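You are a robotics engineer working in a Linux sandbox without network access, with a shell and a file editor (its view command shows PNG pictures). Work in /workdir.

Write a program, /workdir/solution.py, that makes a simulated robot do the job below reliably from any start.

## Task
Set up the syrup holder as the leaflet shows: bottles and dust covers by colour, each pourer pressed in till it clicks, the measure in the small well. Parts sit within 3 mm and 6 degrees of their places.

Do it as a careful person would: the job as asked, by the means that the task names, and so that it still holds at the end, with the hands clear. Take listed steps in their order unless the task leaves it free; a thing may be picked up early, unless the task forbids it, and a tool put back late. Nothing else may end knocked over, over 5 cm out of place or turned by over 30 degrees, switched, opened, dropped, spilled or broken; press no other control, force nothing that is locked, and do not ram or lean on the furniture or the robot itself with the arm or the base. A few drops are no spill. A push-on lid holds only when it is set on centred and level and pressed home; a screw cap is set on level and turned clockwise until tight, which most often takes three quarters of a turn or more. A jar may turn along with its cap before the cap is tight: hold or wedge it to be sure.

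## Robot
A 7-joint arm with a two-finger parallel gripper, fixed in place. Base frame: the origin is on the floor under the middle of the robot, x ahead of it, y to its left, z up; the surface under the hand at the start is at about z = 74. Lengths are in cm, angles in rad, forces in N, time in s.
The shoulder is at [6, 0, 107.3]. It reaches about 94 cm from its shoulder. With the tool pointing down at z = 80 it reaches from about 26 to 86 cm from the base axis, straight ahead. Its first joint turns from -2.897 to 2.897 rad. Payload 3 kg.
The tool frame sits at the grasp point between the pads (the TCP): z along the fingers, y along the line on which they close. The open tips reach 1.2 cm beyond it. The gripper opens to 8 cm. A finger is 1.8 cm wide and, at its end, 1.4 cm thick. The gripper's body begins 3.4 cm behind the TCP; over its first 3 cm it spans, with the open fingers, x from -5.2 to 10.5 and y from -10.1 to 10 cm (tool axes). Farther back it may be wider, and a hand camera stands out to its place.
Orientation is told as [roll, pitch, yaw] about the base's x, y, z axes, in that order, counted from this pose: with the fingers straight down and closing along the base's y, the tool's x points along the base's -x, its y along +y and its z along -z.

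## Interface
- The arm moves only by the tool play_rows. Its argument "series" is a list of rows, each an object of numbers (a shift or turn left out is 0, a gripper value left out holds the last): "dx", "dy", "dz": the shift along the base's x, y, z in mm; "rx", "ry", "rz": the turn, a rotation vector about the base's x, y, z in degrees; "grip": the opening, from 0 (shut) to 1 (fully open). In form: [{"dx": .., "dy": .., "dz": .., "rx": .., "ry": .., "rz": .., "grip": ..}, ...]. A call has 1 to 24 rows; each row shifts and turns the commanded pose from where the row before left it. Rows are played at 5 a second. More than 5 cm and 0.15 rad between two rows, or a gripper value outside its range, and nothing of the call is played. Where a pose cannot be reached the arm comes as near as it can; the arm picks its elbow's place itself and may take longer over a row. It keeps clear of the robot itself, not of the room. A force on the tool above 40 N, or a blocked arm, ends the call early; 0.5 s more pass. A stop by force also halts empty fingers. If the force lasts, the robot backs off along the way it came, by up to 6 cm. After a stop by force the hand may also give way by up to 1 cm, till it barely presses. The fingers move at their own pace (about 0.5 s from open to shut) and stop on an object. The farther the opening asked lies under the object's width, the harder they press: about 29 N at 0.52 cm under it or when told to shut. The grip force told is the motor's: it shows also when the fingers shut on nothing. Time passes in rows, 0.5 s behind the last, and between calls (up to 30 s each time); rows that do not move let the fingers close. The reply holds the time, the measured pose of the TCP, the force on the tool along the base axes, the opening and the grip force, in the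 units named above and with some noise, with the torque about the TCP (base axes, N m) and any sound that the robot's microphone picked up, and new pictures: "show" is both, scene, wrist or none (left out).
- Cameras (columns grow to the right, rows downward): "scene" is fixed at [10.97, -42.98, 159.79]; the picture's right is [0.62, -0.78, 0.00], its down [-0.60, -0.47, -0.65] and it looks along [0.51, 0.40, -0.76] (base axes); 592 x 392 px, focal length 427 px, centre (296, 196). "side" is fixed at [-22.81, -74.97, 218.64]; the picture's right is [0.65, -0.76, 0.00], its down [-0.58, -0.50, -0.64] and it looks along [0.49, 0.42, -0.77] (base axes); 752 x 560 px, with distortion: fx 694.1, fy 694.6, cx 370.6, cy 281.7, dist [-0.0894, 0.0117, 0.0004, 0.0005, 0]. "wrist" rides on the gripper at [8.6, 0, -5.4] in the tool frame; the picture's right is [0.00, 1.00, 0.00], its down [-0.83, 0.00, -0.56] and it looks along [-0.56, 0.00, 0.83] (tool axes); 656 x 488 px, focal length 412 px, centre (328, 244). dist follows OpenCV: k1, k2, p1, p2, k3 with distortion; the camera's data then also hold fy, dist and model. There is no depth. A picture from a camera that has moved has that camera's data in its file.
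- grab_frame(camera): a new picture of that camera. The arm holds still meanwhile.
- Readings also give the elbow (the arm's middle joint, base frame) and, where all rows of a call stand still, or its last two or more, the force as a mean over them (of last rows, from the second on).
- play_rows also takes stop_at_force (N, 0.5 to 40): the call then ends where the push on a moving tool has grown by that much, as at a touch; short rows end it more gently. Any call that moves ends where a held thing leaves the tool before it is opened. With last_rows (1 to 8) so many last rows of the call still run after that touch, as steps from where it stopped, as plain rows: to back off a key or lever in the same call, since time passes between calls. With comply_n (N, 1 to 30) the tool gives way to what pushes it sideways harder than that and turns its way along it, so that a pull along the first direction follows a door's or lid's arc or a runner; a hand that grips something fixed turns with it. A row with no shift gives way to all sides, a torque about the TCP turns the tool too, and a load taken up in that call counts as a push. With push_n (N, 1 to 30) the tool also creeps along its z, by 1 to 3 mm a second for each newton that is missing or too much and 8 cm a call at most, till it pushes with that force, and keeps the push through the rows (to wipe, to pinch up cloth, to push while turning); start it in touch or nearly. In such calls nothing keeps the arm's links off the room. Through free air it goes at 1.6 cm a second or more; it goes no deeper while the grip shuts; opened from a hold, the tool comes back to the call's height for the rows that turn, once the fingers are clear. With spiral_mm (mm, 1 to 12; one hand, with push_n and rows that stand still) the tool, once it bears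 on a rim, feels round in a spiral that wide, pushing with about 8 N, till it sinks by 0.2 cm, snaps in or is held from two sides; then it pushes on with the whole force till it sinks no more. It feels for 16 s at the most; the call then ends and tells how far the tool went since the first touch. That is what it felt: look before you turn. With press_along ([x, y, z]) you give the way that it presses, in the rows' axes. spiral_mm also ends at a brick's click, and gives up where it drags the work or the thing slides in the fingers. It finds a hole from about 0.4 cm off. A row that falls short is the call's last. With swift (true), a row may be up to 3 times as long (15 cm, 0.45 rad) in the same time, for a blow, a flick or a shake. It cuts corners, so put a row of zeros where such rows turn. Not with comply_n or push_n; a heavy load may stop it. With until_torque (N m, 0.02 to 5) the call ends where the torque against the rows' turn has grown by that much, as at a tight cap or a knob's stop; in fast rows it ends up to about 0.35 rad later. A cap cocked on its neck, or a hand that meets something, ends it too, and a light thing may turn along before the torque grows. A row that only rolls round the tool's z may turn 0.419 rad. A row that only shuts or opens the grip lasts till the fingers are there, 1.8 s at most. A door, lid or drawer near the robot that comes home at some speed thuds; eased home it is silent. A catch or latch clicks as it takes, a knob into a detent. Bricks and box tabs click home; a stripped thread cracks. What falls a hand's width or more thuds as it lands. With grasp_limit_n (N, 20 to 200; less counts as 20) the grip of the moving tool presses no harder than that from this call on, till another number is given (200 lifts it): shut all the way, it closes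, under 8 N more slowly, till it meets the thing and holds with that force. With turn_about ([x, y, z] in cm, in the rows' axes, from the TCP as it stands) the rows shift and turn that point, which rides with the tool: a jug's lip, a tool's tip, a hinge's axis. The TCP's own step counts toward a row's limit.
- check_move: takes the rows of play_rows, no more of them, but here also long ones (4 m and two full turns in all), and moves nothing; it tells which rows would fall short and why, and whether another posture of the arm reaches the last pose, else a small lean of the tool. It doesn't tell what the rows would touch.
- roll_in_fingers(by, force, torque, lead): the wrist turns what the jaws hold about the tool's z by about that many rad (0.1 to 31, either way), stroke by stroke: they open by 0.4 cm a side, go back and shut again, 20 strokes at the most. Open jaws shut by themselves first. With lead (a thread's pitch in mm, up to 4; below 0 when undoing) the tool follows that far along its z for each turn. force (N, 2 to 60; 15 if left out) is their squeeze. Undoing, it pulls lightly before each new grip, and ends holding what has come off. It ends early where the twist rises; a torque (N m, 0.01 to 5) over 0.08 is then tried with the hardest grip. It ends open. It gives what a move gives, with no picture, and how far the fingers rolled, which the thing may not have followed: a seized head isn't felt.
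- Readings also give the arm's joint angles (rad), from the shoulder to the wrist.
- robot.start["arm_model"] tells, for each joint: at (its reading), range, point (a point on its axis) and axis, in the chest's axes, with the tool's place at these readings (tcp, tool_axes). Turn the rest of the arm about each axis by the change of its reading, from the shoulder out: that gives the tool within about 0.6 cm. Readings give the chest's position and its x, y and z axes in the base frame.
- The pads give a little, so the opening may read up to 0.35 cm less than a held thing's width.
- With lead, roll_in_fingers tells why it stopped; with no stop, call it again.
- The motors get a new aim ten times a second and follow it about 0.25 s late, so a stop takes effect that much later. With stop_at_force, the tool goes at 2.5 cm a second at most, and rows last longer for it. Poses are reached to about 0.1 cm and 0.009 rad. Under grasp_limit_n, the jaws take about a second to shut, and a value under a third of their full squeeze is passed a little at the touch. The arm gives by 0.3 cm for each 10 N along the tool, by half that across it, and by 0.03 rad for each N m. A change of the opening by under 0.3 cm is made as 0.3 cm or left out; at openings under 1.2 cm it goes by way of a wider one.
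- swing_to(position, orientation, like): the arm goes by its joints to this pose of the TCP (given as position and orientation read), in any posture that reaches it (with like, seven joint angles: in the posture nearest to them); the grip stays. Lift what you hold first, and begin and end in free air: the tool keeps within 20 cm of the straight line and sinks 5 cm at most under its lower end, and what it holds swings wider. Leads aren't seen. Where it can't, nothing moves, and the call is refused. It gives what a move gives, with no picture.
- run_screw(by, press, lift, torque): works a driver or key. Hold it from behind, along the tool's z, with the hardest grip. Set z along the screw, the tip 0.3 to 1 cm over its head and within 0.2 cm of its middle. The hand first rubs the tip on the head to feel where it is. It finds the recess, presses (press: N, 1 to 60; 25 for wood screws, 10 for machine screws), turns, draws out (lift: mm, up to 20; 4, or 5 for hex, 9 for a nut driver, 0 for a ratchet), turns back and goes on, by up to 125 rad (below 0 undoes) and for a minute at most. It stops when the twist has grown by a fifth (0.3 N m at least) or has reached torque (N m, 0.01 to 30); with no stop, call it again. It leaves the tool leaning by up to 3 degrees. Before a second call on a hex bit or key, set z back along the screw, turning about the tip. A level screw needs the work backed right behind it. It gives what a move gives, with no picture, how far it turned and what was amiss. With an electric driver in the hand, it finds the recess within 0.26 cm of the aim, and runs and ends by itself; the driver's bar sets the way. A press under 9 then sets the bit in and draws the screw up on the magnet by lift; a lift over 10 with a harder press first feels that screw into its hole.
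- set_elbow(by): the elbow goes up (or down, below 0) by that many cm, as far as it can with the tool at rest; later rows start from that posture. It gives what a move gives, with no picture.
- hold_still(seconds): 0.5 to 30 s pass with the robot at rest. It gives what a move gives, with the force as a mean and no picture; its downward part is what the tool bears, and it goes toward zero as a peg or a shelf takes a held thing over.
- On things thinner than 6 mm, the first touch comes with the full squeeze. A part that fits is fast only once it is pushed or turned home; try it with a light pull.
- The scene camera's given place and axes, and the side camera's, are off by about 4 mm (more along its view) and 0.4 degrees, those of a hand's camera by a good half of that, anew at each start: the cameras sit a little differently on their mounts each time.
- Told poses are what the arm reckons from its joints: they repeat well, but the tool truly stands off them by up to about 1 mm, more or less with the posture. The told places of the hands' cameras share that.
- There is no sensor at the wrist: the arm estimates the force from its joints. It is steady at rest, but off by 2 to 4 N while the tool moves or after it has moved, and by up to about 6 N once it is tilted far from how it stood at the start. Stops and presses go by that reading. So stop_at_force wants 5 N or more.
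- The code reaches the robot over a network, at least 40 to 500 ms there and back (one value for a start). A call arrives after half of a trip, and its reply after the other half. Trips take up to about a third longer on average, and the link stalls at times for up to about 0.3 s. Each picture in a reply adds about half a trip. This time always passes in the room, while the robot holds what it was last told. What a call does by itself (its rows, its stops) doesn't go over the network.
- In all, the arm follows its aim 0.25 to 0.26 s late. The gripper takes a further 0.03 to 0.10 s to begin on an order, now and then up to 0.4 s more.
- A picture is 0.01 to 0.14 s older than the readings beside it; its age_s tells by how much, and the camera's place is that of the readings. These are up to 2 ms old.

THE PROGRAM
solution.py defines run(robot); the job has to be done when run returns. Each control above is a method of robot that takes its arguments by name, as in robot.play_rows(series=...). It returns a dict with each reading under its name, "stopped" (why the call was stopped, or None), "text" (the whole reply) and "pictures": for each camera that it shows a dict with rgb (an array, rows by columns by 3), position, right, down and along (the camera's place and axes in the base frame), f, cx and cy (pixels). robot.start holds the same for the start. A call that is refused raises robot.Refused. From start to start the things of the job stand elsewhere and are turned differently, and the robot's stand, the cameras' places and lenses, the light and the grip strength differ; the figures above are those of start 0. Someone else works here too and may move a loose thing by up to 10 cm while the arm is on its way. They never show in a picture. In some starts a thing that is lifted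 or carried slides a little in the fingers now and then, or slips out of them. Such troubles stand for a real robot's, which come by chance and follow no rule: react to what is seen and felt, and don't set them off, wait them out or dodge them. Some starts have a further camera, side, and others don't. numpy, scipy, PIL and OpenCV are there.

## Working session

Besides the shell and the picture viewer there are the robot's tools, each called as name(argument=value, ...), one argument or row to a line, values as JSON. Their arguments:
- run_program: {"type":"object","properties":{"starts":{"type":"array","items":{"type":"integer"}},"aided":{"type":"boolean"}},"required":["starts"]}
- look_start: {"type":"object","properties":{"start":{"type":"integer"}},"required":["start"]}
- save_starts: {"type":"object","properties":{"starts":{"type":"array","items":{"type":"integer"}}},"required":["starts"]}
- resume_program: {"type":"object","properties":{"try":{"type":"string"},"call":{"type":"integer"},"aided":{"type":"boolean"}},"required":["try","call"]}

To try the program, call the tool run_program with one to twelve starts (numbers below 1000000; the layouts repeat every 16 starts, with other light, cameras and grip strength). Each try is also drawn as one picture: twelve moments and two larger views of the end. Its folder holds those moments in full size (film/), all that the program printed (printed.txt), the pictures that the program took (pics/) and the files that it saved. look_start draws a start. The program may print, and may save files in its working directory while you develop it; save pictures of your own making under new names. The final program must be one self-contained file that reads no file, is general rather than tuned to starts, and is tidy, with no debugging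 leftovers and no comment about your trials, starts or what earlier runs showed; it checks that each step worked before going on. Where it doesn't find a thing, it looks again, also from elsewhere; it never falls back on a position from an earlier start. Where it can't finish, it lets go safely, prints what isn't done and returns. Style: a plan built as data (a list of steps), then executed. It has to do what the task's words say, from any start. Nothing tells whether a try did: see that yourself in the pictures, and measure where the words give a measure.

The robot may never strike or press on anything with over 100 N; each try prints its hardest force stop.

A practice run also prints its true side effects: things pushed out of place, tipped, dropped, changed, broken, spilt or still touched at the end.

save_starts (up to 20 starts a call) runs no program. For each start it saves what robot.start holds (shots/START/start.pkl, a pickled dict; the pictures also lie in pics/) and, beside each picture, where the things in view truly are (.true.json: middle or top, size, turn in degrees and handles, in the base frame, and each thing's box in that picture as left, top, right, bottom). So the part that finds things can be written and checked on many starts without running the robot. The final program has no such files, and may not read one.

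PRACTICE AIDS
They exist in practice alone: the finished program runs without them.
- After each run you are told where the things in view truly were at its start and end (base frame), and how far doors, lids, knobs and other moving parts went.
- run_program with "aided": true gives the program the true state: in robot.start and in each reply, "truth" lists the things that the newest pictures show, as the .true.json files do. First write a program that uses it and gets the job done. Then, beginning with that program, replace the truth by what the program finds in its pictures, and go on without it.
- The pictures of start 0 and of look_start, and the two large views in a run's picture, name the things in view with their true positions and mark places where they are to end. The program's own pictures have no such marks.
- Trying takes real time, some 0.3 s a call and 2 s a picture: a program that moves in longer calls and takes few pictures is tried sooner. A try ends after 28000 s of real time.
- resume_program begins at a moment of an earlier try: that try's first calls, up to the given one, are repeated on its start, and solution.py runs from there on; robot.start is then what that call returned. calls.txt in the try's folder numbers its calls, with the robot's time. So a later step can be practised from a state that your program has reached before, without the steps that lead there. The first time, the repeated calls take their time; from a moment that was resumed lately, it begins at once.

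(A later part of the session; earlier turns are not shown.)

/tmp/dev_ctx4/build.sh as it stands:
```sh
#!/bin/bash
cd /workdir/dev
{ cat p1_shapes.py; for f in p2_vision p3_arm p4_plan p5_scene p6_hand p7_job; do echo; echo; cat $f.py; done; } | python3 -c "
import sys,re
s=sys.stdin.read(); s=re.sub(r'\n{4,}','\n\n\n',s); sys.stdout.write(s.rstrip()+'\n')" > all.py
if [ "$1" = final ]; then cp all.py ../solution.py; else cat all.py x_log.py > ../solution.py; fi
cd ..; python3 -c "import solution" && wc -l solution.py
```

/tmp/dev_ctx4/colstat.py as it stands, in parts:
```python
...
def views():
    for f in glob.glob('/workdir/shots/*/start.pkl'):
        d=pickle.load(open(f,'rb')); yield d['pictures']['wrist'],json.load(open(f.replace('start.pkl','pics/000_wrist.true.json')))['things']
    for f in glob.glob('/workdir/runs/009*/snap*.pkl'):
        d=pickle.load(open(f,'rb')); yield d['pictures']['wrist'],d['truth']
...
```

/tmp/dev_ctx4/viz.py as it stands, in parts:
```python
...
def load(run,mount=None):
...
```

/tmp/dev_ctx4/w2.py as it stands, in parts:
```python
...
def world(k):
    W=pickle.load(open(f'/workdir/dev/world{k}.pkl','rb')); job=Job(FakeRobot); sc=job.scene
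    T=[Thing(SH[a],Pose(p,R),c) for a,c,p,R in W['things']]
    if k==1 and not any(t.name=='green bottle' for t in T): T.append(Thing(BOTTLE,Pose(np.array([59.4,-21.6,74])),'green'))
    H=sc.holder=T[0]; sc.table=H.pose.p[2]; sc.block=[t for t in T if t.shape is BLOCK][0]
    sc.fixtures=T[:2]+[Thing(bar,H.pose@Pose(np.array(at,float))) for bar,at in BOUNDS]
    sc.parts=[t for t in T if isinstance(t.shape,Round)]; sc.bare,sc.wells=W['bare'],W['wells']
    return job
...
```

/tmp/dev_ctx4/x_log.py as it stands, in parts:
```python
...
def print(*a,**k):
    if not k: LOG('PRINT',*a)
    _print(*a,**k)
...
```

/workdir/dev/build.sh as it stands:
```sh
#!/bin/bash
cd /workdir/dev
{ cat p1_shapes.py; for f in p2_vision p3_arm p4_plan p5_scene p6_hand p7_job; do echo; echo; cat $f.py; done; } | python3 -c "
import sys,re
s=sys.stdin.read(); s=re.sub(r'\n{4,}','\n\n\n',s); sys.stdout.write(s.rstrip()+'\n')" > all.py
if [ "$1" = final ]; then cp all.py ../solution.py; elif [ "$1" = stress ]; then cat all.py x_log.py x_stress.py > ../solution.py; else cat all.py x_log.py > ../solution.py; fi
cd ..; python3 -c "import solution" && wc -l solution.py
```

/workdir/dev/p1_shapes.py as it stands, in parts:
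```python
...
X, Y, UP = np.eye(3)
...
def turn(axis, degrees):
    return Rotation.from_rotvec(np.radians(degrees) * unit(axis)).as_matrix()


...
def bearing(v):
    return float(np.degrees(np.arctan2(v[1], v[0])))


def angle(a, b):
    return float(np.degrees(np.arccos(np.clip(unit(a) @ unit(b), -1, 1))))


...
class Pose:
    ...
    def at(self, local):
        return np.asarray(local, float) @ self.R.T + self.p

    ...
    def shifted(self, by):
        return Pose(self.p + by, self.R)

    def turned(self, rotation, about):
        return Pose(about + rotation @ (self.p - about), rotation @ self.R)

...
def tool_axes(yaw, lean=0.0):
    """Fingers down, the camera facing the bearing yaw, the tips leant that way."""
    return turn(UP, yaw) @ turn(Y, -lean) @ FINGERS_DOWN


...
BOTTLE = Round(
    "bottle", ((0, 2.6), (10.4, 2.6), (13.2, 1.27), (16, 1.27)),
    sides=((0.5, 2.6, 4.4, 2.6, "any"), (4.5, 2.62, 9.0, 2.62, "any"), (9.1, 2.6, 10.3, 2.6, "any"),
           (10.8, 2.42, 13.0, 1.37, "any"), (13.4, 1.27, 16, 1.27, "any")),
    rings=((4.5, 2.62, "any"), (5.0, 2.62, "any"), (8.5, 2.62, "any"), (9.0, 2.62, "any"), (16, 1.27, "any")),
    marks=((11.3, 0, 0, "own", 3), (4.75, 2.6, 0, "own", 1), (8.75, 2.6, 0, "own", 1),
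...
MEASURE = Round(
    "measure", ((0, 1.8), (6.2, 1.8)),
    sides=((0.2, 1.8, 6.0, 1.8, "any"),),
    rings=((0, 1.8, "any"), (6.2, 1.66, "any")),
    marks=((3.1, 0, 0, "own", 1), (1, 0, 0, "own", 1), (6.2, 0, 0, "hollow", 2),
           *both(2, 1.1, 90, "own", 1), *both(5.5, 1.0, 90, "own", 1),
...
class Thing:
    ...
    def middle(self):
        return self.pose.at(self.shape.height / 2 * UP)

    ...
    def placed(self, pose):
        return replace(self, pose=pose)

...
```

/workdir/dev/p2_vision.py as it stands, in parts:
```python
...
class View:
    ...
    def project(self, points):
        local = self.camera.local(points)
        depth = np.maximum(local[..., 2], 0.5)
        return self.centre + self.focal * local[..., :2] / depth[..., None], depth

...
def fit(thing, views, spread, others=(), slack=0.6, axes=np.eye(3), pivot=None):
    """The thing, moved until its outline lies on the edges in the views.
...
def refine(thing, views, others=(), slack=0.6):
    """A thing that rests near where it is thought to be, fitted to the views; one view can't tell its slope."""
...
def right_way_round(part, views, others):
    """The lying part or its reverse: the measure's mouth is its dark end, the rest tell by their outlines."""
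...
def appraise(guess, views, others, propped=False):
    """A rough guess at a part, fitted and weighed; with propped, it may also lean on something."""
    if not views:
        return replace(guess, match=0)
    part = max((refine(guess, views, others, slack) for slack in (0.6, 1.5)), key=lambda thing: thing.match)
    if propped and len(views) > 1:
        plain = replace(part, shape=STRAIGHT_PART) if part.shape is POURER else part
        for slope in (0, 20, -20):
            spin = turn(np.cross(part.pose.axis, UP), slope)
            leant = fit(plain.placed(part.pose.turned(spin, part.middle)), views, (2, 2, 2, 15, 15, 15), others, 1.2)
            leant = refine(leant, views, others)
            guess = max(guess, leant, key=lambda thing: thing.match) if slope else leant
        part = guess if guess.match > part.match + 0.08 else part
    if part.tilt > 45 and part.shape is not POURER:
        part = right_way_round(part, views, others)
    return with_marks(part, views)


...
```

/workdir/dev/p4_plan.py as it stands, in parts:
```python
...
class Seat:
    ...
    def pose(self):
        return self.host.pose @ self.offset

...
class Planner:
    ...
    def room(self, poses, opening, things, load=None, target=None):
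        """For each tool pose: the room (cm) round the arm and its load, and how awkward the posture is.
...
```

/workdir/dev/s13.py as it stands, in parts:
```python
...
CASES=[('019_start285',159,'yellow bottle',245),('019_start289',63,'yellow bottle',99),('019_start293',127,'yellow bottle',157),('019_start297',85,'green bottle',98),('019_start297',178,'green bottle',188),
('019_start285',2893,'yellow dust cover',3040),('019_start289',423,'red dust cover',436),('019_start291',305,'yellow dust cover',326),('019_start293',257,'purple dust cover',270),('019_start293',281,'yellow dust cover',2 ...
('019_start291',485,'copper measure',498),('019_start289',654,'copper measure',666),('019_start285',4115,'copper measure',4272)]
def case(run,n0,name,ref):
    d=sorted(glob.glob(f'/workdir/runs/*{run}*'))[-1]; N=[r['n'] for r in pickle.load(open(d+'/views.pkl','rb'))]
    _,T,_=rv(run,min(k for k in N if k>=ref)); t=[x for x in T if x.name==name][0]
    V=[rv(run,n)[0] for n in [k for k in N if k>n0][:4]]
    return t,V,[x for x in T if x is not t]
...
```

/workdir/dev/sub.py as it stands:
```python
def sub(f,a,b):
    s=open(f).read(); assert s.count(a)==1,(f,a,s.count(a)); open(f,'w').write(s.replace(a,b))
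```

```bash
cd /workdir/dev; nproc; for f in w1.py w2.py w3.py s13.py r2.py r3.py s11.py l.sh dl.py; do echo "#### $f"; cat $f; done
```

```text
2
#### w1.py
"""finder regression on recorded surveys -> worlds2"""
import sys
exec(open('/workdir/dev/all.py').read()); exec(open('/workdir/dev/viz.py').read())
class FakeRobot: start=pickle.load(open('/workdir/shots/2/start.pkl','rb'))
for k in map(int,sys.argv[1:]):
    t0=time.time(); V,T,H=loadcal(k); sc=Scene(Arm(FakeRobot)); sc.holder=H; sc.table=H.pose.p[2]; asked=[]
    sc.look_round=lambda p,*a: asked.append(p) or []
    sc.fixtures=[H,find_leaflet(V,H)]+[Thing(bar,H.pose@Pose(np.array(at,float))) for bar,at in BOUNDS]
    sc.wells=well_colours(H,V); sc.bare=bare_spots(sc.ground(3.0),V); sc.find_missing(V,sc.ground())
    E=[np.linalg.norm(truth_of(p,dict(truth=T))[0]) for p in sc.parts]
    print(k,len(V),'missing',[(a.name,b) for a,b in sc.missing()],'asked',len(asked),'worst err',np.round(max(E),2),'min m',{n:round(min(p.match for p in sc.parts if p.shape.name==n),2) for n in dict.fromkeys(p.shape.name for p in sc.parts)},len(sc.bare),round(time.time()-t0),flush=True)
    pickle.dump(dict(things=[(t.shape.name,t.colour,t.pose.p,t.pose.R) for t in sc.things if t.shape.name in SH],bare=sc.bare,wells=sc.wells),open(f'/workdir/dev/world{k}.pkl','wb'))
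#### w2.py
"""planner-only dry run: w2.py [seed] layouts"""
import sys
exec(open('/workdir/dev/all.py').read()); exec(open('/workdir/dev/viz.py').read())
class FakeRobot: start=pickle.load(open('/workdir/shots/2/start.pkl','rb'))
def world(k):
    W=pickle.load(open(f'/workdir/dev/world{k}.pkl','rb')); job=Job(FakeRobot); sc=job.scene
    T=[Thing(SH[a],Pose(p,R),c) for a,c,p,R in W['things']]
    if k==1 and not any(t.name=='green bottle' for t in T): T.append(Thing(BOTTLE,Pose(np.array([59.4,-21.6,74])),'green'))
    H=sc.holder=T[0]; sc.table=H.pose.p[2]; sc.block=[t for t in T if t.shape is BLOCK][0]
    sc.fixtures=T[:2]+[Thing(bar,H.pose@Pose(np.array(at,float))) for bar,at in BOUNDS]
    sc.parts=[t for t in T if isinstance(t.shape,Round)]; sc.bare,sc.wells=W['bare'],W['wells']
    return job
def scatter(sc,part,rng,lying,centre,spread):
    for _ in range(500):
        p=np.r_[centre[:2]+rng.uniform(0,spread)*heading(rng.uniform(0,360))[:2],sc.table]
        if lying:
            foot,slope=part.shape.rests[rng.integers(len(part.shape.rests))]; ax=np.cos(np.radians(slope))*heading(rng.uniform(0,360))+np.sin(np.radians(slope))*UP
            pose=rolled(Pose(p+foot*UP-ax*(1,1,0)*part.shape.height/2,align(UP,ax)),0)
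            pose=rolled(pose,bearing(pose.R.T@-UP)+rng.choice([-50,50]))
        else: pose=Pose(p)
        g=part.placed(pose); sk=pose.at(part.shape.skin()); L=sc.holder.pose.local(p)
        if min(o.distance(sk).min() for o in sc.others(part))>0.1 and min(g.distance(o.middle) for o in sc.others(part))>0.5 and -30<L[1]<30: part.pose=pose; return
def dry(k,seed):
    job=world(k); sc=job.scene; rng=np.random.default_rng(seed*100+k); out=[]; t0=time.time(); pose=sc.lookout(50,bearing(sc.holder.middle))
    drops=set(rng.choice(15,2,replace=False)) if seed else set()
    for i in range(45):
        steps=job.next_steps()
        if not steps: break
        tr,step=job.choose(steps); p=tr.part; tag=(p.colour[:1] if p.shape is not MEASURE else '')+p.shape.name[0].upper()
        if tr.merit<=0: out.append(f'{tag}:NO'); job.setbacks[step]+=4; continue
        O=sc.others(p); hold=p.pose.inverse()@tr.grasp.tool; pl=sc.planner
        deg,m=pl.placing(hold,tr.grasp.grip.width,tr.seat,O,tr.grasp.tool); goal=rolled(tr.seat.pose,deg); note=''
        try: pl.route(Pose(np.r_[p.middle[:2],sc.table+36],tool_axes(bearing(p.middle)+35,-10)),backed(tr.grasp.tool,STAND_OFF),tr.grasp.opening,sc.things,4)
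        except Setback: note+='!approach'
        try: pl.route(tr.grasp.tool.shifted(1.5*UP),goal.shifted((tr.seat.depth+HOVER)*UP)@hold,tr.grasp.grip.width,O,2.5,p.placed(hold.inverse()))
        except Setback: note+='!carry'
        out.append(f"{tag}{'' if tr.seat.depth>2.1 or tr.seat.clicks else '>'}{GRIPS[p.shape].index(tr.grasp.grip) or ''}"+(f'({tr.merit:.1f})' if tr.merit<1.15 else '')+note)
        if i in drops:
            scatter(sc,p,rng,p.shape is POURER or rng.random()<0.75,p.middle+rng.uniform(0,0.7)*(tr.seat.pose.p-p.middle),7); out[-1]+='*drop'; continue
        p.pose=goal
        if tr.seat.clicks: job.clicked.add(step)
    undone=[str(s) for s in PLAN if not job.is_done(s)]
    print(k,seed,' '.join(out),'UNDONE' if undone else '',undone or '',f'{time.time()-t0:.0f}s',flush=True)
if __name__=='__main__':
    for seed in map(int,sys.argv[1].split(',')):
        for k in map(int,sys.argv[2:]): dry(k,seed)
#### w3.py
"""lying-part dead ends: w3.py shape n  -> scatter a part lying in a late scene and see if a plan exists"""
import sys
exec(open('/workdir/dev/w2.py').read().split("if __name__")[0])
def topview(sc,part=None,size=520):
    im=np.full((size,size,3),255,'u1'); H=sc.holder.pose; s=size/110
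    P=lambda p:(int(size/2+H.local(p)[0]*s),int(size*0.4-H.local(p)[1]*s))
    col={'red':(255,0,0),'yellow':(200,200,0),'green':(0,160,0),'purple':(140,0,200),'copper':(200,100,0)}
    for b in sc.bare: cv2.circle(im,P(b),1,(220,220,220),-1)
    for t in sc.things:
        if t.shape.name in('neighbour','wall'): continue
        pts=np.array([P(p) for p in t.pose.at(t.shape.skin())]); cv2.polylines(im,[cv2.convexHull(pts)],True,col.get(t.colour,(0,0,0)),3 if t is part else 1)
        if t is part: cv2.circle(im,P(t.pose.at(t.shape.height*UP)),4,(0,0,255),-1)
    b=sc.arm.chain.points[0]; cv2.circle(im,P(b),int(86*s),(180,180,255),1); cv2.circle(im,P(b),int(30*s),(180,180,255),1)
    return im
def setup(k,shape,rng):
    job=world(k); sc=job.scene
    kinds=[BOTTLE,POURER,COVER,MEASURE]; steps=[s for s in PLAN if s.shape is shape]; n=rng.integers(len(steps)); step=steps[n]
    for s in PLAN[:PLAN.index(step)]:
        p=job.free_parts(s)[0]; p.pose=job.seat(s).pose; job.clicked.add(s)
    part=job.free_parts(step)[0]; job.early_moves=0
    if shape is POURER:
        for q in job.free_parts(step)[1:]: q.pose=Pose(np.array([0,0,-50.]))
    scatter(sc,part,rng,True,part.middle+rng.uniform(0,0.6)*(job.seat(step).pose.p-part.middle),7)
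    return job,step,part
def solve_one(job,step):
    sc=job.scene; out=[]
    for i in range(8):
        tr,_=job.choose([step]); p=tr.part; tag=(p.colour[:1] if p.shape is not MEASURE else '')+p.shape.name[0].upper()
        if tr.merit<=0:
            t0=time.time(); pu=sc.planner.push(p,sc.others(p))
            if not pu: return False,out+[tag+':NO']
            d=pu[1].p-pu[0].p; p.pose=p.pose.shifted(d-0.6*unit(d)); out.append(f'push{np.linalg.norm(d):.0f}@{wrap(bearing(d)-bearing(p.pose.axis)):.0f}[{time.time()-t0:.0f}s]'); continue
        O=sc.others(p); hold=p.pose.inverse()@tr.grasp.tool; pl=sc.planner
        deg,m=pl.placing(hold,tr.grasp.grip.width,tr.seat,O,tr.grasp.tool); goal=rolled(tr.seat.pose,deg); note=''
        try: pl.route(tr.grasp.tool.shifted(1.5*UP),goal.shifted((tr.seat.depth+HOVER)*UP)@hold,tr.grasp.grip.width,O,2.5,p.placed(hold.inverse()))
        except Setback: note+='!carry'
        out.append(f"{tag}{'' if tr.seat.depth>2.1 or tr.seat.clicks else '>'}{GRIPS[p.shape].index(tr.grasp.grip)}({tr.merit:.1f}){note}")
        if note: return False,out
        p.pose=goal
        if job.occupant(step): return True,out
    return False,out
if __name__=='__main__':
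    shape={'B':BOTTLE,'D':COVER,'M':MEASURE,'P':POURER}[sys.argv[1]]; ims=[]; bad=0; ids=range(int(sys.argv[2]),int(sys.argv[3])) if len(sys.argv)==4 and ',' not in sys.argv[2] else list(map(int,sys.argv[2].strip(',').split(',')))
    for i in ids:
        rng=np.random.default_rng(i); job,step,part=setup(i%16,shape,rng); sc=job.scene; im=topview(sc,part,440); t0=time.time()
        ease=sc.planner.ease(part,sc.things); r=gap(part.middle,sc.arm.chain.points[0]); ang=wrap(bearing(part.pose.axis)-bearing(part.middle))
        ok,out=solve_one(job,step); bad+=not ok
        print(i,'ok ' if ok else 'BAD',f'r {r:.0f} axis {ang:.0f} ease {ease:.2f}',' '.join(out),f'{time.time()-t0:.0f}s',flush=True)
        if not ok: cv2.putText(im,str(i),(5,20),0,0.7,(0,0,0),2); ims.append(im)
    print('bad',bad,'of',len(ids))
    if ims: sheet(ims[:12],f'/workdir/v/{sys.argv[1]}.png',4)
#### s13.py
"""flip test on recorded lying parts"""
import sys
FAINT=.15
for f in ('p1_shapes.py','p2_vision.py','viz.py'): exec(open('/workdir/dev/'+f).read())
CASES=[('019_start285',159,'yellow bottle',245),('019_start289',63,'yellow bottle',99),('019_start293',127,'yellow bottle',157),('019_start297',85,'green bottle',98),('019_start297',178,'green bottle',188),
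('019_start285',2893,'yellow dust cover',3040),('019_start289',423,'red dust cover',436),('019_start291',305,'yellow dust cover',326),('019_start293',257,'purple dust cover',270),('019_start293',281,'yellow dust cover',294),('019_start297',327,'yellow dust cover',346),
('019_start291',485,'copper measure',498),('019_start289',654,'copper measure',666),('019_start285',4115,'copper measure',4272)]
def case(run,n0,name,ref):
    d=sorted(glob.glob(f'/workdir/runs/*{run}*'))[-1]; N=[r['n'] for r in pickle.load(open(d+'/views.pkl','rb'))]
    _,T,_=rv(run,min(k for k in N if k>=ref)); t=[x for x in T if x.name==name][0]
    V=[rv(run,n)[0] for n in [k for k in N if k>n0][:4]]
    return t,V,[x for x in T if x is not t]
if __name__=='__main__':
  for c in CASES:
    t,V,O=case(*c); waist={'bottle':6.75,'dust cover':3.9,'measure':3.1}[t.shape.name]
    f=t.placed(t.pose.turned(turn(UP,180),t.pose.at(waist*UP)))
    a,b=(max((refine(x,V,O,s) for s in (0.6,1.5)),key=lambda q:q.match) for x in (t,f))
    s=''
    if t.shape is MEASURE:
        for v in V:
            for h,o in ((6.2,1),(0,-1)):
                e=a.pose.at(h*UP); fc=o*a.pose.axis@unit(v.camera.p-e); px=v.project(e)[0]
                if fc>0.1: s+=f" {'top' if h else 'base'} f{fc:.2f} h{float(sample(v.tint('hollow'),px)):.2f} {(sample(v.rgb,px)*255).round()};"
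    print(c[0][-3:],c[2],f'{a.match:.2f} {with_marks(a,V).match:.2f} flipped {b.match:.2f} {with_marks(b,V).match:.2f}',s)
#### r2.py
import sys
exec(open('/workdir/dev/w3.py').read().split("if __name__=='__main__':\n    shape")[0])
def recorded(run,n):
    d=sorted(glob.glob(f'/workdir/runs/*{run}*'))[-1]; N=[r['n'] for r in pickle.load(open(d+'/views.pkl','rb'))]; n=min(N,key=lambda k:abs(k-n))
    v,T,r=rv(run,n); job=Job(FakeRobot); sc=job.scene; H=sc.holder=T[0]; sc.table=H.pose.p[2]
    sc.block=next((t for t in T if t.shape is BLOCK),None); sc.fixtures=T[:2]+[Thing(bar,H.pose@Pose(np.array(at,float))) for bar,at in BOUNDS]
    sc.parts=[t for t in T if isinstance(t.shape,Round)]; sc.mount=Pose(*r['mount']); sc.wood=r['wood']
    W=pickle.load(open(f'/workdir/dev/world{int(run[-3:])%16}.pkl','rb')); sc.bare,sc.wells=W['bare'],W['wells']
    return job,v,r
if __name__=='__main__':
  for run,n,shape,col in (('019_start291',403,COVER,'yellow'),):
    job,v,r=recorded(run,n); sc=job.scene; step=Step(shape,col); part=job.free_parts(step)[0]; pl=sc.planner
    print(part.name,sc.holder.pose.local(part.middle),[float(round(pl.grasp(part,g,sc.things).merit,2)) for g in GRIPS[shape]])
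    for rests in job.rests(part):
        print(sc.holder.pose.local(rests[0].pose.p),[float(round(pl.transfer(part.placed(x.pose),[job.seat(step)],sc.others(part)).merit,1)) for x in rests],[float(round(pl.transfer(part,[x],sc.others(part)).merit,1)) for x in rests],flush=True)
#### r3.py
exec(open('/workdir/dev/r2.py').read().split("if __name__=='__main__':\n  for")[0])
job,v,r=recorded('019_start286',304); sc=job.scene; print(r['n'],v.tool.p,v.tool.axis,np.array(r['joints']),sc.arm.chain.yaw(v.tool))
print(sc.aloft.room([v.tool.shifted(h*UP) for h in range(29)],r['opening'],sc.things)[0])
print(sc.arm.chain.solve([v.tool.shifted(h*UP) for h in range(0,29,3)]))
#### s11.py
import sys
for f in ('p1_shapes.py','p2_vision.py','viz.py'): exec(open('/workdir/dev/'+f).read())
ims=[]
for a in sys.argv[1:]:
    run,n=a.split(':'); d=sorted(glob.glob(f'/workdir/runs/*{run}*'))[-1]; N=[r['n'] for r in pickle.load(open(d+'/views.pkl','rb'))]; n=min(N,key=lambda k:abs(k-int(n)))
    v,T,r=rv(run,n); im=draw(v,[t for t in T if t.shape is not LEAFLET],T); cv2.putText(im,f'{run[-3:]}:{n}',(5,20),0,0.7,(255,255,0),2); ims.append(im)
sheet(ims,'/workdir/v/a.png',2 if len(ims)<5 else 3)
#### l.sh
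#!/bin/bash
# l.sh run-prefix from to : compact log
d=$(ls -d /workdir/runs/*$1*/ | tail -1)
awk -F'[][]' -v a=${2:-0} -v b=${3:-9999} '$2+0>=a && $2+0<=b' $d/log.txt | sed 's/stopped in row//; s/: the force on the tool changed.*//; s/play_rows //; s/stop_at_force/F/; s/heard None//; s/array//; s/  */ /g' | cut -c1-${4:-170}
#### dl.py
"""dl.py RUN...: each stress drop and where the part ended (truth), and what the search found"""
import sys,re,glob,pickle,numpy as np
for run in sys.argv[1:]:
    d=glob.glob(f'/workdir/runs/*{run}')[-1]; L=open(d+'/log.txt').read().split('\n'); V=pickle.load(open(d+'/views.pkl','rb'))
    for i,l in enumerate(L):
        if m:=re.match(r'\[(\d+)\] STRESS drop ([a-z ]+) row (\d+) of (\d+) \[(.*)\]',l):
            n=int(m[1]); name=m[2]; key={'bottle':name.split()[0]+' syrup','cover':name.split()[0]+' dust','measure':'thimble','pourer':'steel pourer'}[name.split()[-1]]
            s=next(x for x in L[i:] if 'searched' in x or 'end t' in x); n2=int(s[1:s.index(']')])
            before={tuple(x['centre']) for v in V if v['n']<n for x in v['truth']}
            after={(tuple(x['centre']),x['tilt']) for v in V if n<v['n']<=n2 for x in v['truth'] if key in x['name'] and tuple(x['centre']) not in before}
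            print(run[-3:],n,name,f'row {m[3]}/{m[4]} from',np.array(m[5].split(),float).round(0),'->',list(after)[:2],f'| {n2-n} calls',re.sub(r'.*missing (.*) (True|False).*(m \d.*err \[.*?\]).*',r'\1 \3',s))
```

```bash
cd /workdir/dev; cat sub.py; python3 - <<'E'
from sub import sub
sub('p2_vision.py','''        for slope in (0, 20, -20):
            spin = turn(np.cross(part.pose.axis, UP), slope)
            leant = fit(plain.placed(part.pose.turned(spin, part.middle)), views, (2, 2, 2, 15, 15, 15), others, 1.2)
            leant = refine(leant, views, others)
            guess = max(guess, leant, key=lambda thing: thing.match) if slope else leant
        part = guess if guess.match > part.match + 0.08 else part
''','''        poses = [part.pose.turned(turn(np.cross(part.pose.axis, UP), slope), part.middle) for slope in (0, 20, -20)]
        rough = [fit(plain.placed(pose), views, (2, 2, 2, 15, 15, 15), others, 1.2) for pose in poses]
        leaning = max((refine(thing, views, others) for thing in rough), key=lambda thing: thing.match)
        part = leaning if leaning.match > part.match + 0.08 else part
''')
E
./build.sh; (timeout 560 python3 w1.py 0 1 2 3 4 5 6 7 > /tmp/w1a.txt 2>&1 &) ; timeout 560 python3 w1.py 8 9 10 11 12 13 14 15; sleep 15; cat /tmp/w1a.txt
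```

```text
def sub(f,a,b):
    s=open(f).read(); assert s.count(a)==1,(f,a,s.count(a)); open(f,'w').write(s.replace(a,b))
1923 solution.py
8 14 missing [] asked 0 worst err 0.13 min m {'bottle': 0.48, 'dust cover': 0.57, 'measure': 0.59, 'pourer': 0.54} 382 52
9 14 missing [] asked 0 worst err 0.14 min m {'bottle': 0.59, 'dust cover': 0.61, 'measure': 0.66, 'pourer': 0.63} 367 47
10 14 missing [] asked 0 worst err 0.39 min m {'bottle': 0.56, 'dust cover': 0.63, 'measure': 0.68, 'pourer': 0.48} 363 43
11 14 missing [] asked 0 worst err 0.23 min m {'bottle': 0.47, 'dust cover': 0.59, 'measure': 0.47, 'pourer': 0.49} 387 51
12 14 missing [] asked 0 worst err 0.22 min m {'bottle': 0.55, 'dust cover': 0.63, 'measure': 0.61, 'pourer': 0.58} 395 45
13 14 missing [] asked 0 worst err 0.21 min m {'bottle': 0.58, 'dust cover': 0.64, 'measure': 0.67, 'pourer': 0.58} 391 53
14 14 missing [] asked 0 worst err 0.25 min m {'bottle': 0.6, 'dust cover': 0.59, 'measure': 0.59, 'pourer': 0.53} 386 58
15 14 missing [] asked 0 worst err 0.15 min m {'bottle': 0.51, 'dust cover': 0.56, 'measure': 0.52, 'pourer': 0.46} 363 59
0 14 missing [] asked 0 worst err 0.15 min m {'bottle': 0.58, 'dust cover': 0.63, 'measure': 0.63, 'pourer': 0.51} 374 45
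1 14 missing [('bottle', 'green')] asked 4 worst err 0.2 min m {'bottle': 0.49, 'dust cover': 0.56, 'measure': 0.57, 'pourer': 0.48} 403 59
2 14 missing [] asked 0 worst err 0.26 min m {'bottle': 0.61, 'dust cover': 0.66, 'measure': 0.68, 'pourer': 0.62} 365 50
3 14 missing [] asked 0 worst err 0.21 min m {'bottle': 0.51, 'dust cover': 0.62, 'measure': 0.6, 'pourer': 0.49} 362 47
4 14 missing [] asked 0 worst err 0.13 min m {'bottle': 0.58, 'dust cover': 0.66, 'measure': 0.58, 'pourer': 0.56} 382 46
5 14 missing [] asked 0 worst err 0.2 min m {'bottle': 0.61, 'dust cover': 0.7, 'measure': 0.68, 'pourer': 0.6} 406 45
6 14 missing [] asked 0 worst err 0.4 min m {'bottle': 0.54, 'dust cover': 0.61, 'measure': 0.56, 'pourer': 0.55} 352 53
7 14 missing [] asked 0 worst err 0.18 min m {'bottle': 0.52, 'dust cover': 0.62, 'measure': 0.57, 'pourer': 0.52} 402 56
```

```bash
cd /workdir/dev; (timeout 560 python3 w2.py 0 0 1 2 3 4 5 6 7 > /tmp/w2a.txt 2>&1 &) ; timeout 560 python3 w2.py 0 8 9 10 11 12 13 14 15; sleep 20; cat /tmp/w2a.txt
```

```text
8 0 rB yB gB pB!approach P P2 P>8 P1 P>14(0.9) P1 rD yD gD1 pD M   54s
9 0 rB1!approach yB gB pB!approach P P3 P1 yD> P3 rD yD gD pD M   101s
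10 0 P>18(1.1) P>13(0.9) rB!approach yB gB pB P P1 P1 P1 rD yD gD pD M   66s
11 0 rB1!approach yB1!approach gB!approach pB3!approach P3 P>7 P4 P>14(0.9) P4 P>14(0.6) P1 rD yD gD pD M!approach   218s
12 0 P>13(0.9) P>15 rB3!approach yB gB!approach pB3!approach P P1 P3 P1 rD yD gD pD M   63s
0 0 P>13(0.7) rB yB gB pB P1 P3 P3 P>14(0.8) P1 rD yD gD pD M   159s
1 0 yD> P>13(0.8) rB!approach yB gB pB1!approach P P1 P3 P>14(0.9) P1 rD yD gD pD M   138s
2 0 pD> P>13(1.0) rB!approach yB!approach gB!approach pB3!approach P1 P3 P1 P>7 P1 rD yD gD pD M   76s
3 0 rB yB1!approach gB pB!approach P P P3 P>7 P1 rD yD3 gD pD M   49s
4 0 rB!approach yB gB pB P3 P3 P>13(0.9) P1 M> P>7 P1 rD yD gD pD M   127s
```

```bash
cd /workdir/dev; cat viz.py; cat > s14.py <<'E'
exec(open('/workdir/dev/s13.py').read().split("if __name__")[0])
for c in CASES:
    t,V,O=case(*c); f=t.placed(t.pose.turned(turn(UP,180),t.pose.at(t.shape.waist*UP)))
    R=[appraise(x,V,O) for x in (t,f)]
    print(c[0][-3:],c[2],'tilt',round(t.tilt),[ (round(angle(r.pose.axis,t.pose.axis)),round(r.match,2)) for r in R],flush=True)
E
python3 s14.py
```

```text
import pickle,glob,json,time
def draw(view,things,others=(),scale=1):
    im=cv2.resize((np.clip(view.rgb,0,1)*255).astype('u1'),None,fx=scale,fy=scale,interpolation=cv2.INTER_CUBIC)
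    for t in things:
        P,m,o,c=edges(view,t,2,others)
        if not len(P): continue
        for (u,v),oo,cc in zip(view.project(P)[0]*scale,o,c):
            q=cc*np.exp(-(oo/1.5)**2)
            cv2.circle(im,(int(u),int(v)),1 if scale>1 else 0,(0,255,0) if q>0.4 else (0,80,255),-1)
    return im
def crop(view,things,others=(),size=330,span=None):
    t=things[0]; uv,d=view.project(t.middle); span=span or (t.shape.height+4)
    half=int(view.focal*span/2/d); s=size/(2*half)
    im=draw(view,things,others,scale=s); im=np.pad(im,((size,size),(size,size),(0,0)))
    u,v=(np.clip(uv,0,[656,488])*s).astype(int)+size
    return im[v-size//2:v+size//2,u-size//2:u+size//2]
def sheet(ims,f,cols=4):
    ims=list(ims)
    while len(ims)%cols: ims.append(ims[0]*0)
    cv2.imwrite(f,np.vstack([np.hstack(ims[i:i+cols]) for i in range(0,len(ims),cols)])[...,::-1])
def toolpose(r): return Pose(np.array(r['position'],float),Rotation.from_euler('xyz',r['orientation']).as_matrix()@FINGERS_DOWN)
def load(run,mount=None):
    D=[pickle.load(open(f,'rb')) for f in sorted(glob.glob(f'{run}/snap*.pkl'))]
    D=[d for d in D if 'wrist' in d['pictures']]
    wood=table_colour([d['pictures']['wrist'] for d in D[:4]])
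    V=[View(d['pictures']['wrist'],toolpose(d['last']),d['last']['gripper_width'],mount or Pose(np.zeros(3)),wood) for d in D]
    T={}
    for d in D:
        for t in d.get('truth',[]): T[(t['name'],tuple(np.round(t['centre'])))]=t
    return V,list(T.values())
np.set_printoptions(precision=2,suppress=True,linewidth=200)
def loadcal(k):
    run,mp,mR,hp,hR=pickle.load(open('/workdir/dev/cal.pkl','rb'))[k]
    V,T=load(run,Pose(mp,mR)); return V,T,Thing(HOLDER,Pose(hp,hR))
SH={s.name:s for s in (BOTTLE,COVER,MEASURE,POURER,HOLDER,BLOCK,LEAFLET)}
_RC={}
def rv(run,n):
    """view, things, record of the picture taken as call n"""
    d=sorted(glob.glob(f'/workdir/runs/*{run}*'))[-1]
    if d not in _RC: _RC[d]={r['n']:r for r in pickle.load(open(d+'/views.pkl','rb'))}
    r=_RC[d][n]; F=sorted(glob.glob(d+'/pics/*_wrist.json'),key=lambda s:int(s.rsplit('/',1)[1].split('_')[0])); f=F[len(F)-len(_RC[d])+list(_RC[d]).index(n)][:-5]
    pic=json.load(open(f+'.json')); pic['rgb']=cv2.imread(f+'.png')[...,::-1]
    v=View(pic,Pose(*r['tool']),r['opening'],Pose(*r['mount']),r['wood'])
    return v,[Thing(SH[a],Pose(p,R),c) for a,c,p,R in r['things'] if a in SH],r
def held_of(v,T): return min([t for t in T if isinstance(t.shape,Round)],key=lambda t:abs(t.distance(v.tool.p)+0.5)+0.01*np.linalg.norm(t.middle-v.tool.p))
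_M={}
def remount(run):
    """recalibrate a recorded run offline, and use that mount from now on"""
    d=sorted(glob.glob(f'/workdir/runs/*{run}*'))[-1]
    if d not in _RC: _RC[d]={r['n']:r for r in pickle.load(open(d+'/views.pkl','rb'))}
    N=[n for n,r in _RC[d].items() if not r['mount'][0].any()]
    V=[rv(run,n)[0] for n in N]; H=rv(run,N[-1])[1][0]
    m,H=calibrate(H,V); print('mount',list(_RC[d].values())[-1]['mount'][0],'->',m.p,np.degrees(rotvec(m.R)),H.pose.p)
    for r in _RC[d].values(): r['mount']=(m.p,m.R)
def truth_of(t,r):
    key={'bottle':t.colour+' syrup','dust cover':t.colour+' dust','measure':'thimble','pourer':'steel pourer'}[t.shape.name]
    c=t.pose.at(3.8*UP) if t.shape.name=='pourer' else t.middle
    x=min([x for x in r['truth'] if key in x['name']],key=lambda x:np.linalg.norm(np.array(x['centre'])-c))
    return c-x['centre'],x['tilt']
285 yellow bottle tilt 92 [(0, 0.58), (0, 0.58)]
289 yellow bottle tilt 90 [(0, 0.64), (0, 0.64)]
293 yellow bottle tilt 90 [(0, 0.6), (0, 0.6)]
297 green bottle tilt 89 [(180, 0.57), (180, 0.57)]
297 green bottle tilt 90 [(0, 0.57), (0, 0.57)]
285 yellow dust cover tilt 91 [(0, 0.76), (1, 0.76)]
289 red dust cover tilt 91 [(0, 0.68), (1, 0.68)]
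291 yellow dust cover tilt 92 [(0, 0.68), (0, 0.68)]
293 purple dust cover tilt 91 [(0, 0.76), (1, 0.76)]
293 yellow dust cover tilt 91 [(0, 0.65), (1, 0.65)]
297 yellow dust cover tilt 92 [(0, 0.68), (2, 0.66)]
291 copper measure tilt 89 [(178, 0.77), (176, 0.74)]
289 copper measure tilt 88 [(0, 0.75), (1, 0.72)]
285 copper measure tilt 89 [(177, 0.81), (177, 0.8)]
```

```bash
cd /workdir/dev; sed -n '/def route/,$p' /tmp/dev_ctx4/p4_plan.py; cat > r4.py <<'E'
exec(open('/workdir/dev/w2.py').read().split("if __name__")[0])
for k in (2,11):
    job=world(k); sc=job.scene; pl=sc.planner
    for p in sc.parts:
        if p.shape is BOTTLE:
            s=Pose(np.r_[p.middle[:2],sc.table+36],tool_axes(bearing(p.middle)+35,-10))
            print(k,p.name,p.middle,pl.room([s.shifted(h*UP) for h in (0,5,10,20)],5,sc.things)[0])
E
python3 r4.py; python3 s11.py 019_start285:4271 019_start285:4282 019_start285:4284 019_start285:4120
```

```text
    def route(self, start, end, opening, things, wanted, load=None):
        """Corners of a short way that keeps the wanted room: up, across, down."""
        front = -unit((end.p - self.chain.points[0]) * (1, 1, 0))
        options = []
        for first, last, detour in product((0, 2, 5, 9, 14, 20, 28), (0, 2, 5, 9, 14, 20), (0, 9, 18)):
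            corners = [start, start.shifted(first * UP), end.shifted(last * UP), end]
            if detour:
                corners.insert(2, corners[2].shifted(detour * front))
            options.append(corners)
        options.sort(key=lambda way: sum(np.linalg.norm(b.p - a.p) for a, b in zip(way, way[1:])))
        ends = []
        for pose, heights in ((start, range(29)), (end, range(21))):
            room, _ = self.room([pose.shifted(h * UP) for h in heights], opening, things, load)
            ends.append(np.where(np.minimum.accumulate(room) > min(room[0], 0) - 0.2, room, -AMPLE))
        best = 0.2, None
        for way in options:
            room = min(ends[0][round(way[1].p[2] - start.p[2])], ends[1][round(way[-2].p[2] - end.p[2])])
            if room > min(best[0] + 0.5, wanted):
                poses = [pose for a, b in zip(way[1:-2], way[2:-1]) for pose in self.chain.leg(a, b, 2.0, 12)]
                room = min(room, self.room(poses, opening, things, load)[0].min())
                if room > best[0]:
                    best = room, way
                if room >= wanted:
                    break
        if best[1] is None:
            raise Setback("no free way was found")
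        return [b for a, b in zip(best[1], best[1][1:]) if b is end or np.linalg.norm(b.p - a.p) > 0]
2 red bottle [75.46 34.73 82.08] [-5. -5. -5. -5.]
2 yellow bottle [24.76 72.09 82.08] [-5. -5. -5. -5.]
2 green bottle [71.88 43.15 82.08] [-5. -5. -5. -5.]
2 purple bottle [41.56 80.55 82.08] [-5. -5. -5. -5.]
11 red bottle [80.24 41.06 81.95] [-5. -5. -5. -5.]
11 yellow bottle [54.78 64.46 81.95] [-5. -5. -5. -5.]
11 green bottle [75.69 25.8  81.95] [-5. -5. -5. -5.]
11 purple bottle [49.75 76.81 81.95] [-5. -5. -5. -5.]
```

View /workdir/v/a.png

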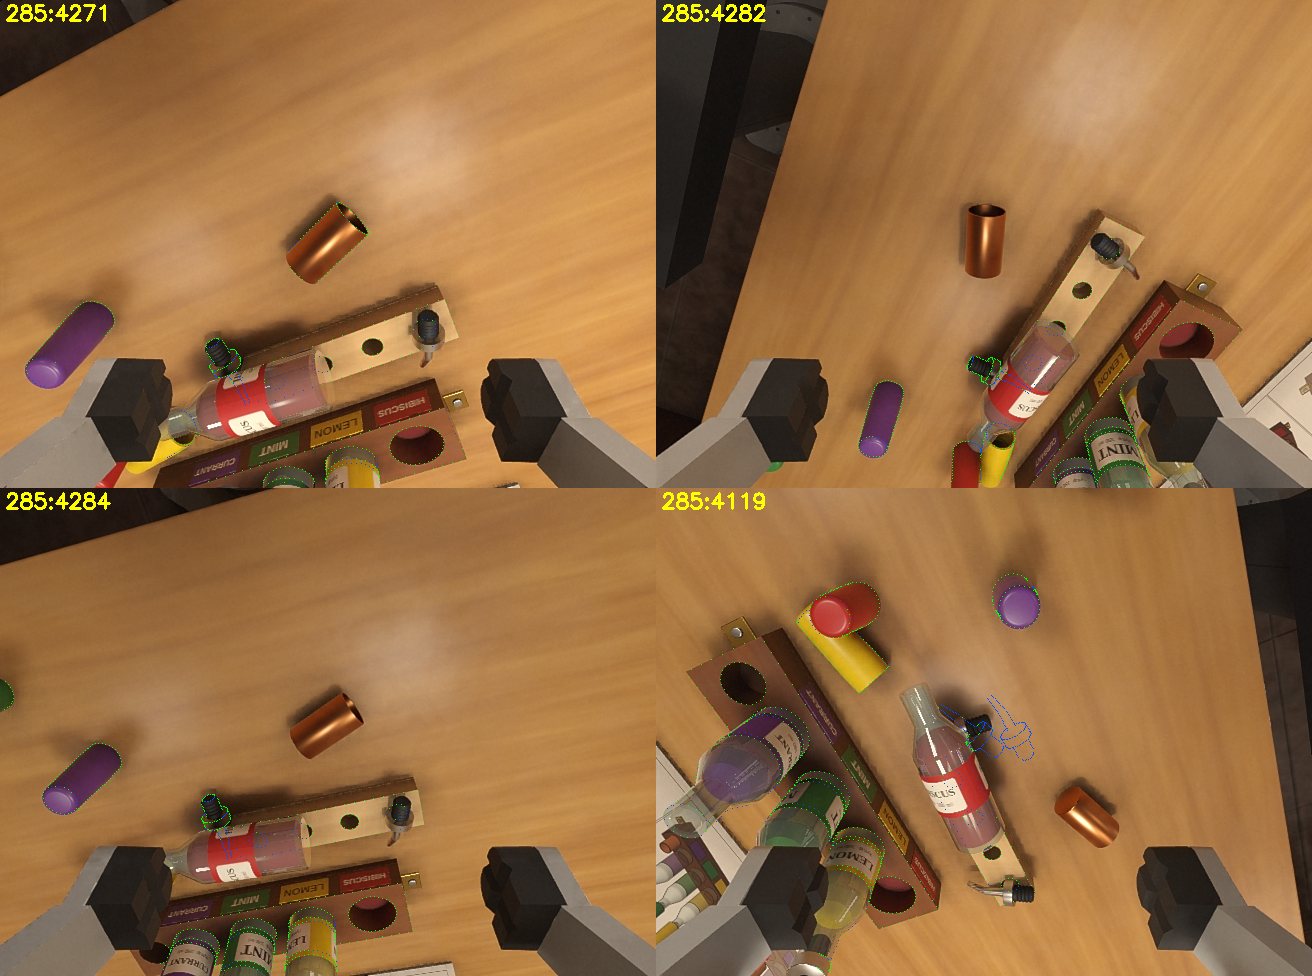

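```bash
cd /workdir/dev; cat > s15.py <<'E'
exec(open('/workdir/dev/r2.py').read().split("if __name__=='__main__':\n  for")[0])
run='019_start285'
d=sorted(glob.glob(f'/workdir/runs/*{run}*'))[-1]; N=[r['n'] for r in pickle.load(open(d+'/views.pkl','rb'))]
v,T,r=rv(run,4271); t=[x for x in T if x.shape is MEASURE][0]; O=[x for x in T if x is not t]
for ns in ((4271,),(4282,),(4284,),(4119,),(4271,4282,4284)):
    V=[rv(run,n)[0] for n in ns]; q=right_way_round(t,V,O); print(ns,round(angle(q.pose.axis,t.pose.axis)),v.project(q.pose.at(6.2*UP))[0])
print([n for n in N if n<130]); print([n for n in N if 760<n<830])
E
python3 s15.py; ./l.sh 019_start285 20 130 200 | head -40; ./l.sh 019_start285 740 830 200 | head -30
```

```text
(4271,) 177 [352.68 218.74]
(4282,) 177 [352.68 218.74]
(4284,) 0 [300.93 268.27]
(4119,) 177 [352.68 218.74]
(4271, 4282, 4284) 177 [352.68 218.74]
[11, 13, 15, 17, 19, 21, 23, 25, 27, 29, 31, 33, 37, 42, 45, 51, 54, 56, 58, 60, 63, 68, 73, 75, 77, 80, 82, 84, 86, 88, 90, 92, 94, 96, 98, 100, 102, 104, 106, 108, 110, 112, 114, 116, 118, 120, 122, 124, 126, 128]
[762, 764, 766, 768, 770, 772, 774, 776, 778, 780, 782, 784, 786, 788, 791, 797, 799, 801, 803, 805, 807, 809, 811, 813, 815, 817, 819, 821, 823, 825, 827, 829]
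[29] searched; missing [] True ['pourer [49.3 -2.92 75.4 ] tilt 90.0 m 0.60 err [0.07 0.02 0.1 ] tilt 92 yaw -142.0']
[29] holder [66.46 -5.05 74.02] 0.86 [ 0.04 0.07 -0.09] [ 0.15 -0.03 0.03] missing [] t 132
[29] holder:0.86 leaflet:0.70 neighbour:0.00 neighbour:0.00 wall:0.00 pourer block:0.89 red bottle:0.70 yellow bottle:0.59 green bottle:0.62 purple bottle:0.66 red dust cover:0.78 yellow dust cover:0.
[29] == choose freeing a pourer | pourer [60.72 12.09 75.47] tilt 90.8 m 0.67 err [ 0.03 -0. 0.12] tilt 92 yaw -93.0 merit 0.93 seat (([49.27, 23.94, 75.47]), 0.0) t 152 clock 56.1
[33] grip 13 merit 1.23 open 1.6
[40] picked pourer [60.66 12.11 75.45] tilt 90.3 m 0.67 err [0.07 0.02 0.13] tilt 92 yaw -93.0 w 0.89 q [-0.38 0.63 0.51 2.15 -0.61 0.5 -2.53]
[42] held pourer [60.64 12.13 77.13] tilt 91.7 m 0.46 err [0.08 0.03 0.22] tilt 93 yaw -89.0 shift [-0.02 -0.05 -0.11] turn 1.1
[45] held pourer [49.32 23.98 77.49] tilt 92.3 m 0.84 err [ 0.07 -0.01 0.04] tilt 93 yaw 139.0 shift [-0.03 -0.05 0.01] turn 2.0
[46] lined up; host shift [0. 0. 0.] 0.86
[48] ~ {'F': 7} [47.58, 25.91, 77.68] [2.2, -1.9, 1.5] w 0.89 11
[48] pressed True off [0.06 0.03 0.09]
[48] seated off [0.06 0.03 0.09] 90.4
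[51] look_round [47.47 25.94 75.44] (-45, 45)
[56] recheck pourer [49.69 24.12 75.45] tilt 90.7 m 0.62 err [0.01 0.01 0.1 ] tilt 92 yaw 49.0
[56] released True pourer [49.69 24.12 75.45] tilt 90.7 m 0.67 err [0.01 0.01 0.1 ] tilt 92 yaw 49.0 bend 41
[56] == choose red bottle | red bottle [ 75.23 -26.35 74.02] tilt 0.0 m 0.70 err [ 0.13 -0.05 0.02] tilt 0 merit 1.99 seat (([66.46, 7.45, 74.82]), 3.2) t 255 clock 152.7
[60] grip 0 merit 2.0 open 4.54
[66] picked red bottle [ 75.15 -26.3 74.02] tilt 0.0 m 0.70 err [ 0.05 -0. 0.02] tilt 0 w 2.48 q [-0.33 0.81 -0.05 1.34 0.04 1. -0.39]
[68] held red bottle [ 75.21 -26.3 75.4 ] tilt 0.3 m 0.73 err [0.07 0.02 0. ] tilt 0 shift [-0.09 -0.03 0.13] turn 0.4
[69] STRESS drop red bottle row 18 of 24 [66.92 6.81 82.07]
[70] PRINT red bottle: the red bottle slipped out; looking again
[70] look_round [66.88 6.8 77.02] (-75, -25, 25, 75)
[80] look_round [70.31 3.59 82.02] (-50, 0, 50)
[86] look_round [66.2 7.84 82.82] (-50, 0, 50)
[112] look_round [69.16 3.46 82.02] (-50, 0, 50)
[118] look_round [66.3 7.66 82.02] (-50, 0, 50)
[754] look_round [66.52 7.17 82.82] (-50, 0, 50)
[760] look_round [52.94 -3.28 82.02] (-50, 0, 50)
[766] look_round [66.43 6.64 82.02] (-50, 0, 50)
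[772] look_round [66.39 -6.48 91.93] (-50, 0, 50)
[778] look_round [ 97.47 -16.94 75.43] (-50, 0, 50)
[778] look_round [ 66.5 -13.6 91.92] (-50, 0, 50)
[784] look_round [ 96.81 -14.91 75.42] (-50, 0, 50)
[784] searched; missing [('bottle', 'red'), ('pourer', '')] True ['yellow dust cover [ 50.41 -12.57 74.02] tilt 0.0 m 0.72 err [0.11 0.03 0.07] tilt 0']
[784] == choose pourer in the green bottle | pourer [49.36 -2.87 75.45] tilt 90.6 m 0.60 err [0. 0.01 0.11] tilt 92 yaw -142.0 merit 0.84 seat (([39.02, 6.78, 75.45]), 0.0) t 2243 clock 1895.0
[788] grip 14 merit 1.17 open 1.6
[792] ~ {'F': 9} [51.71, -4.61, 83.01] [-0.7, 0.1, 0.9] w 1.55 7
[794] PRINT pourer in the green bottle: the fingers did not close on the pourer; looking again
[794] look_round [50.53 -5.3 77.02] (-75, -25, 25, 75)
[803] look_round [53.91 -3.99 82.02] (-50, 0, 50)
[809] look_round [51.33 -0.56 82.02] (-50, 0, 50)
[815] look_round [54.37 12.45 77.22] (-50, 0, 50)
```

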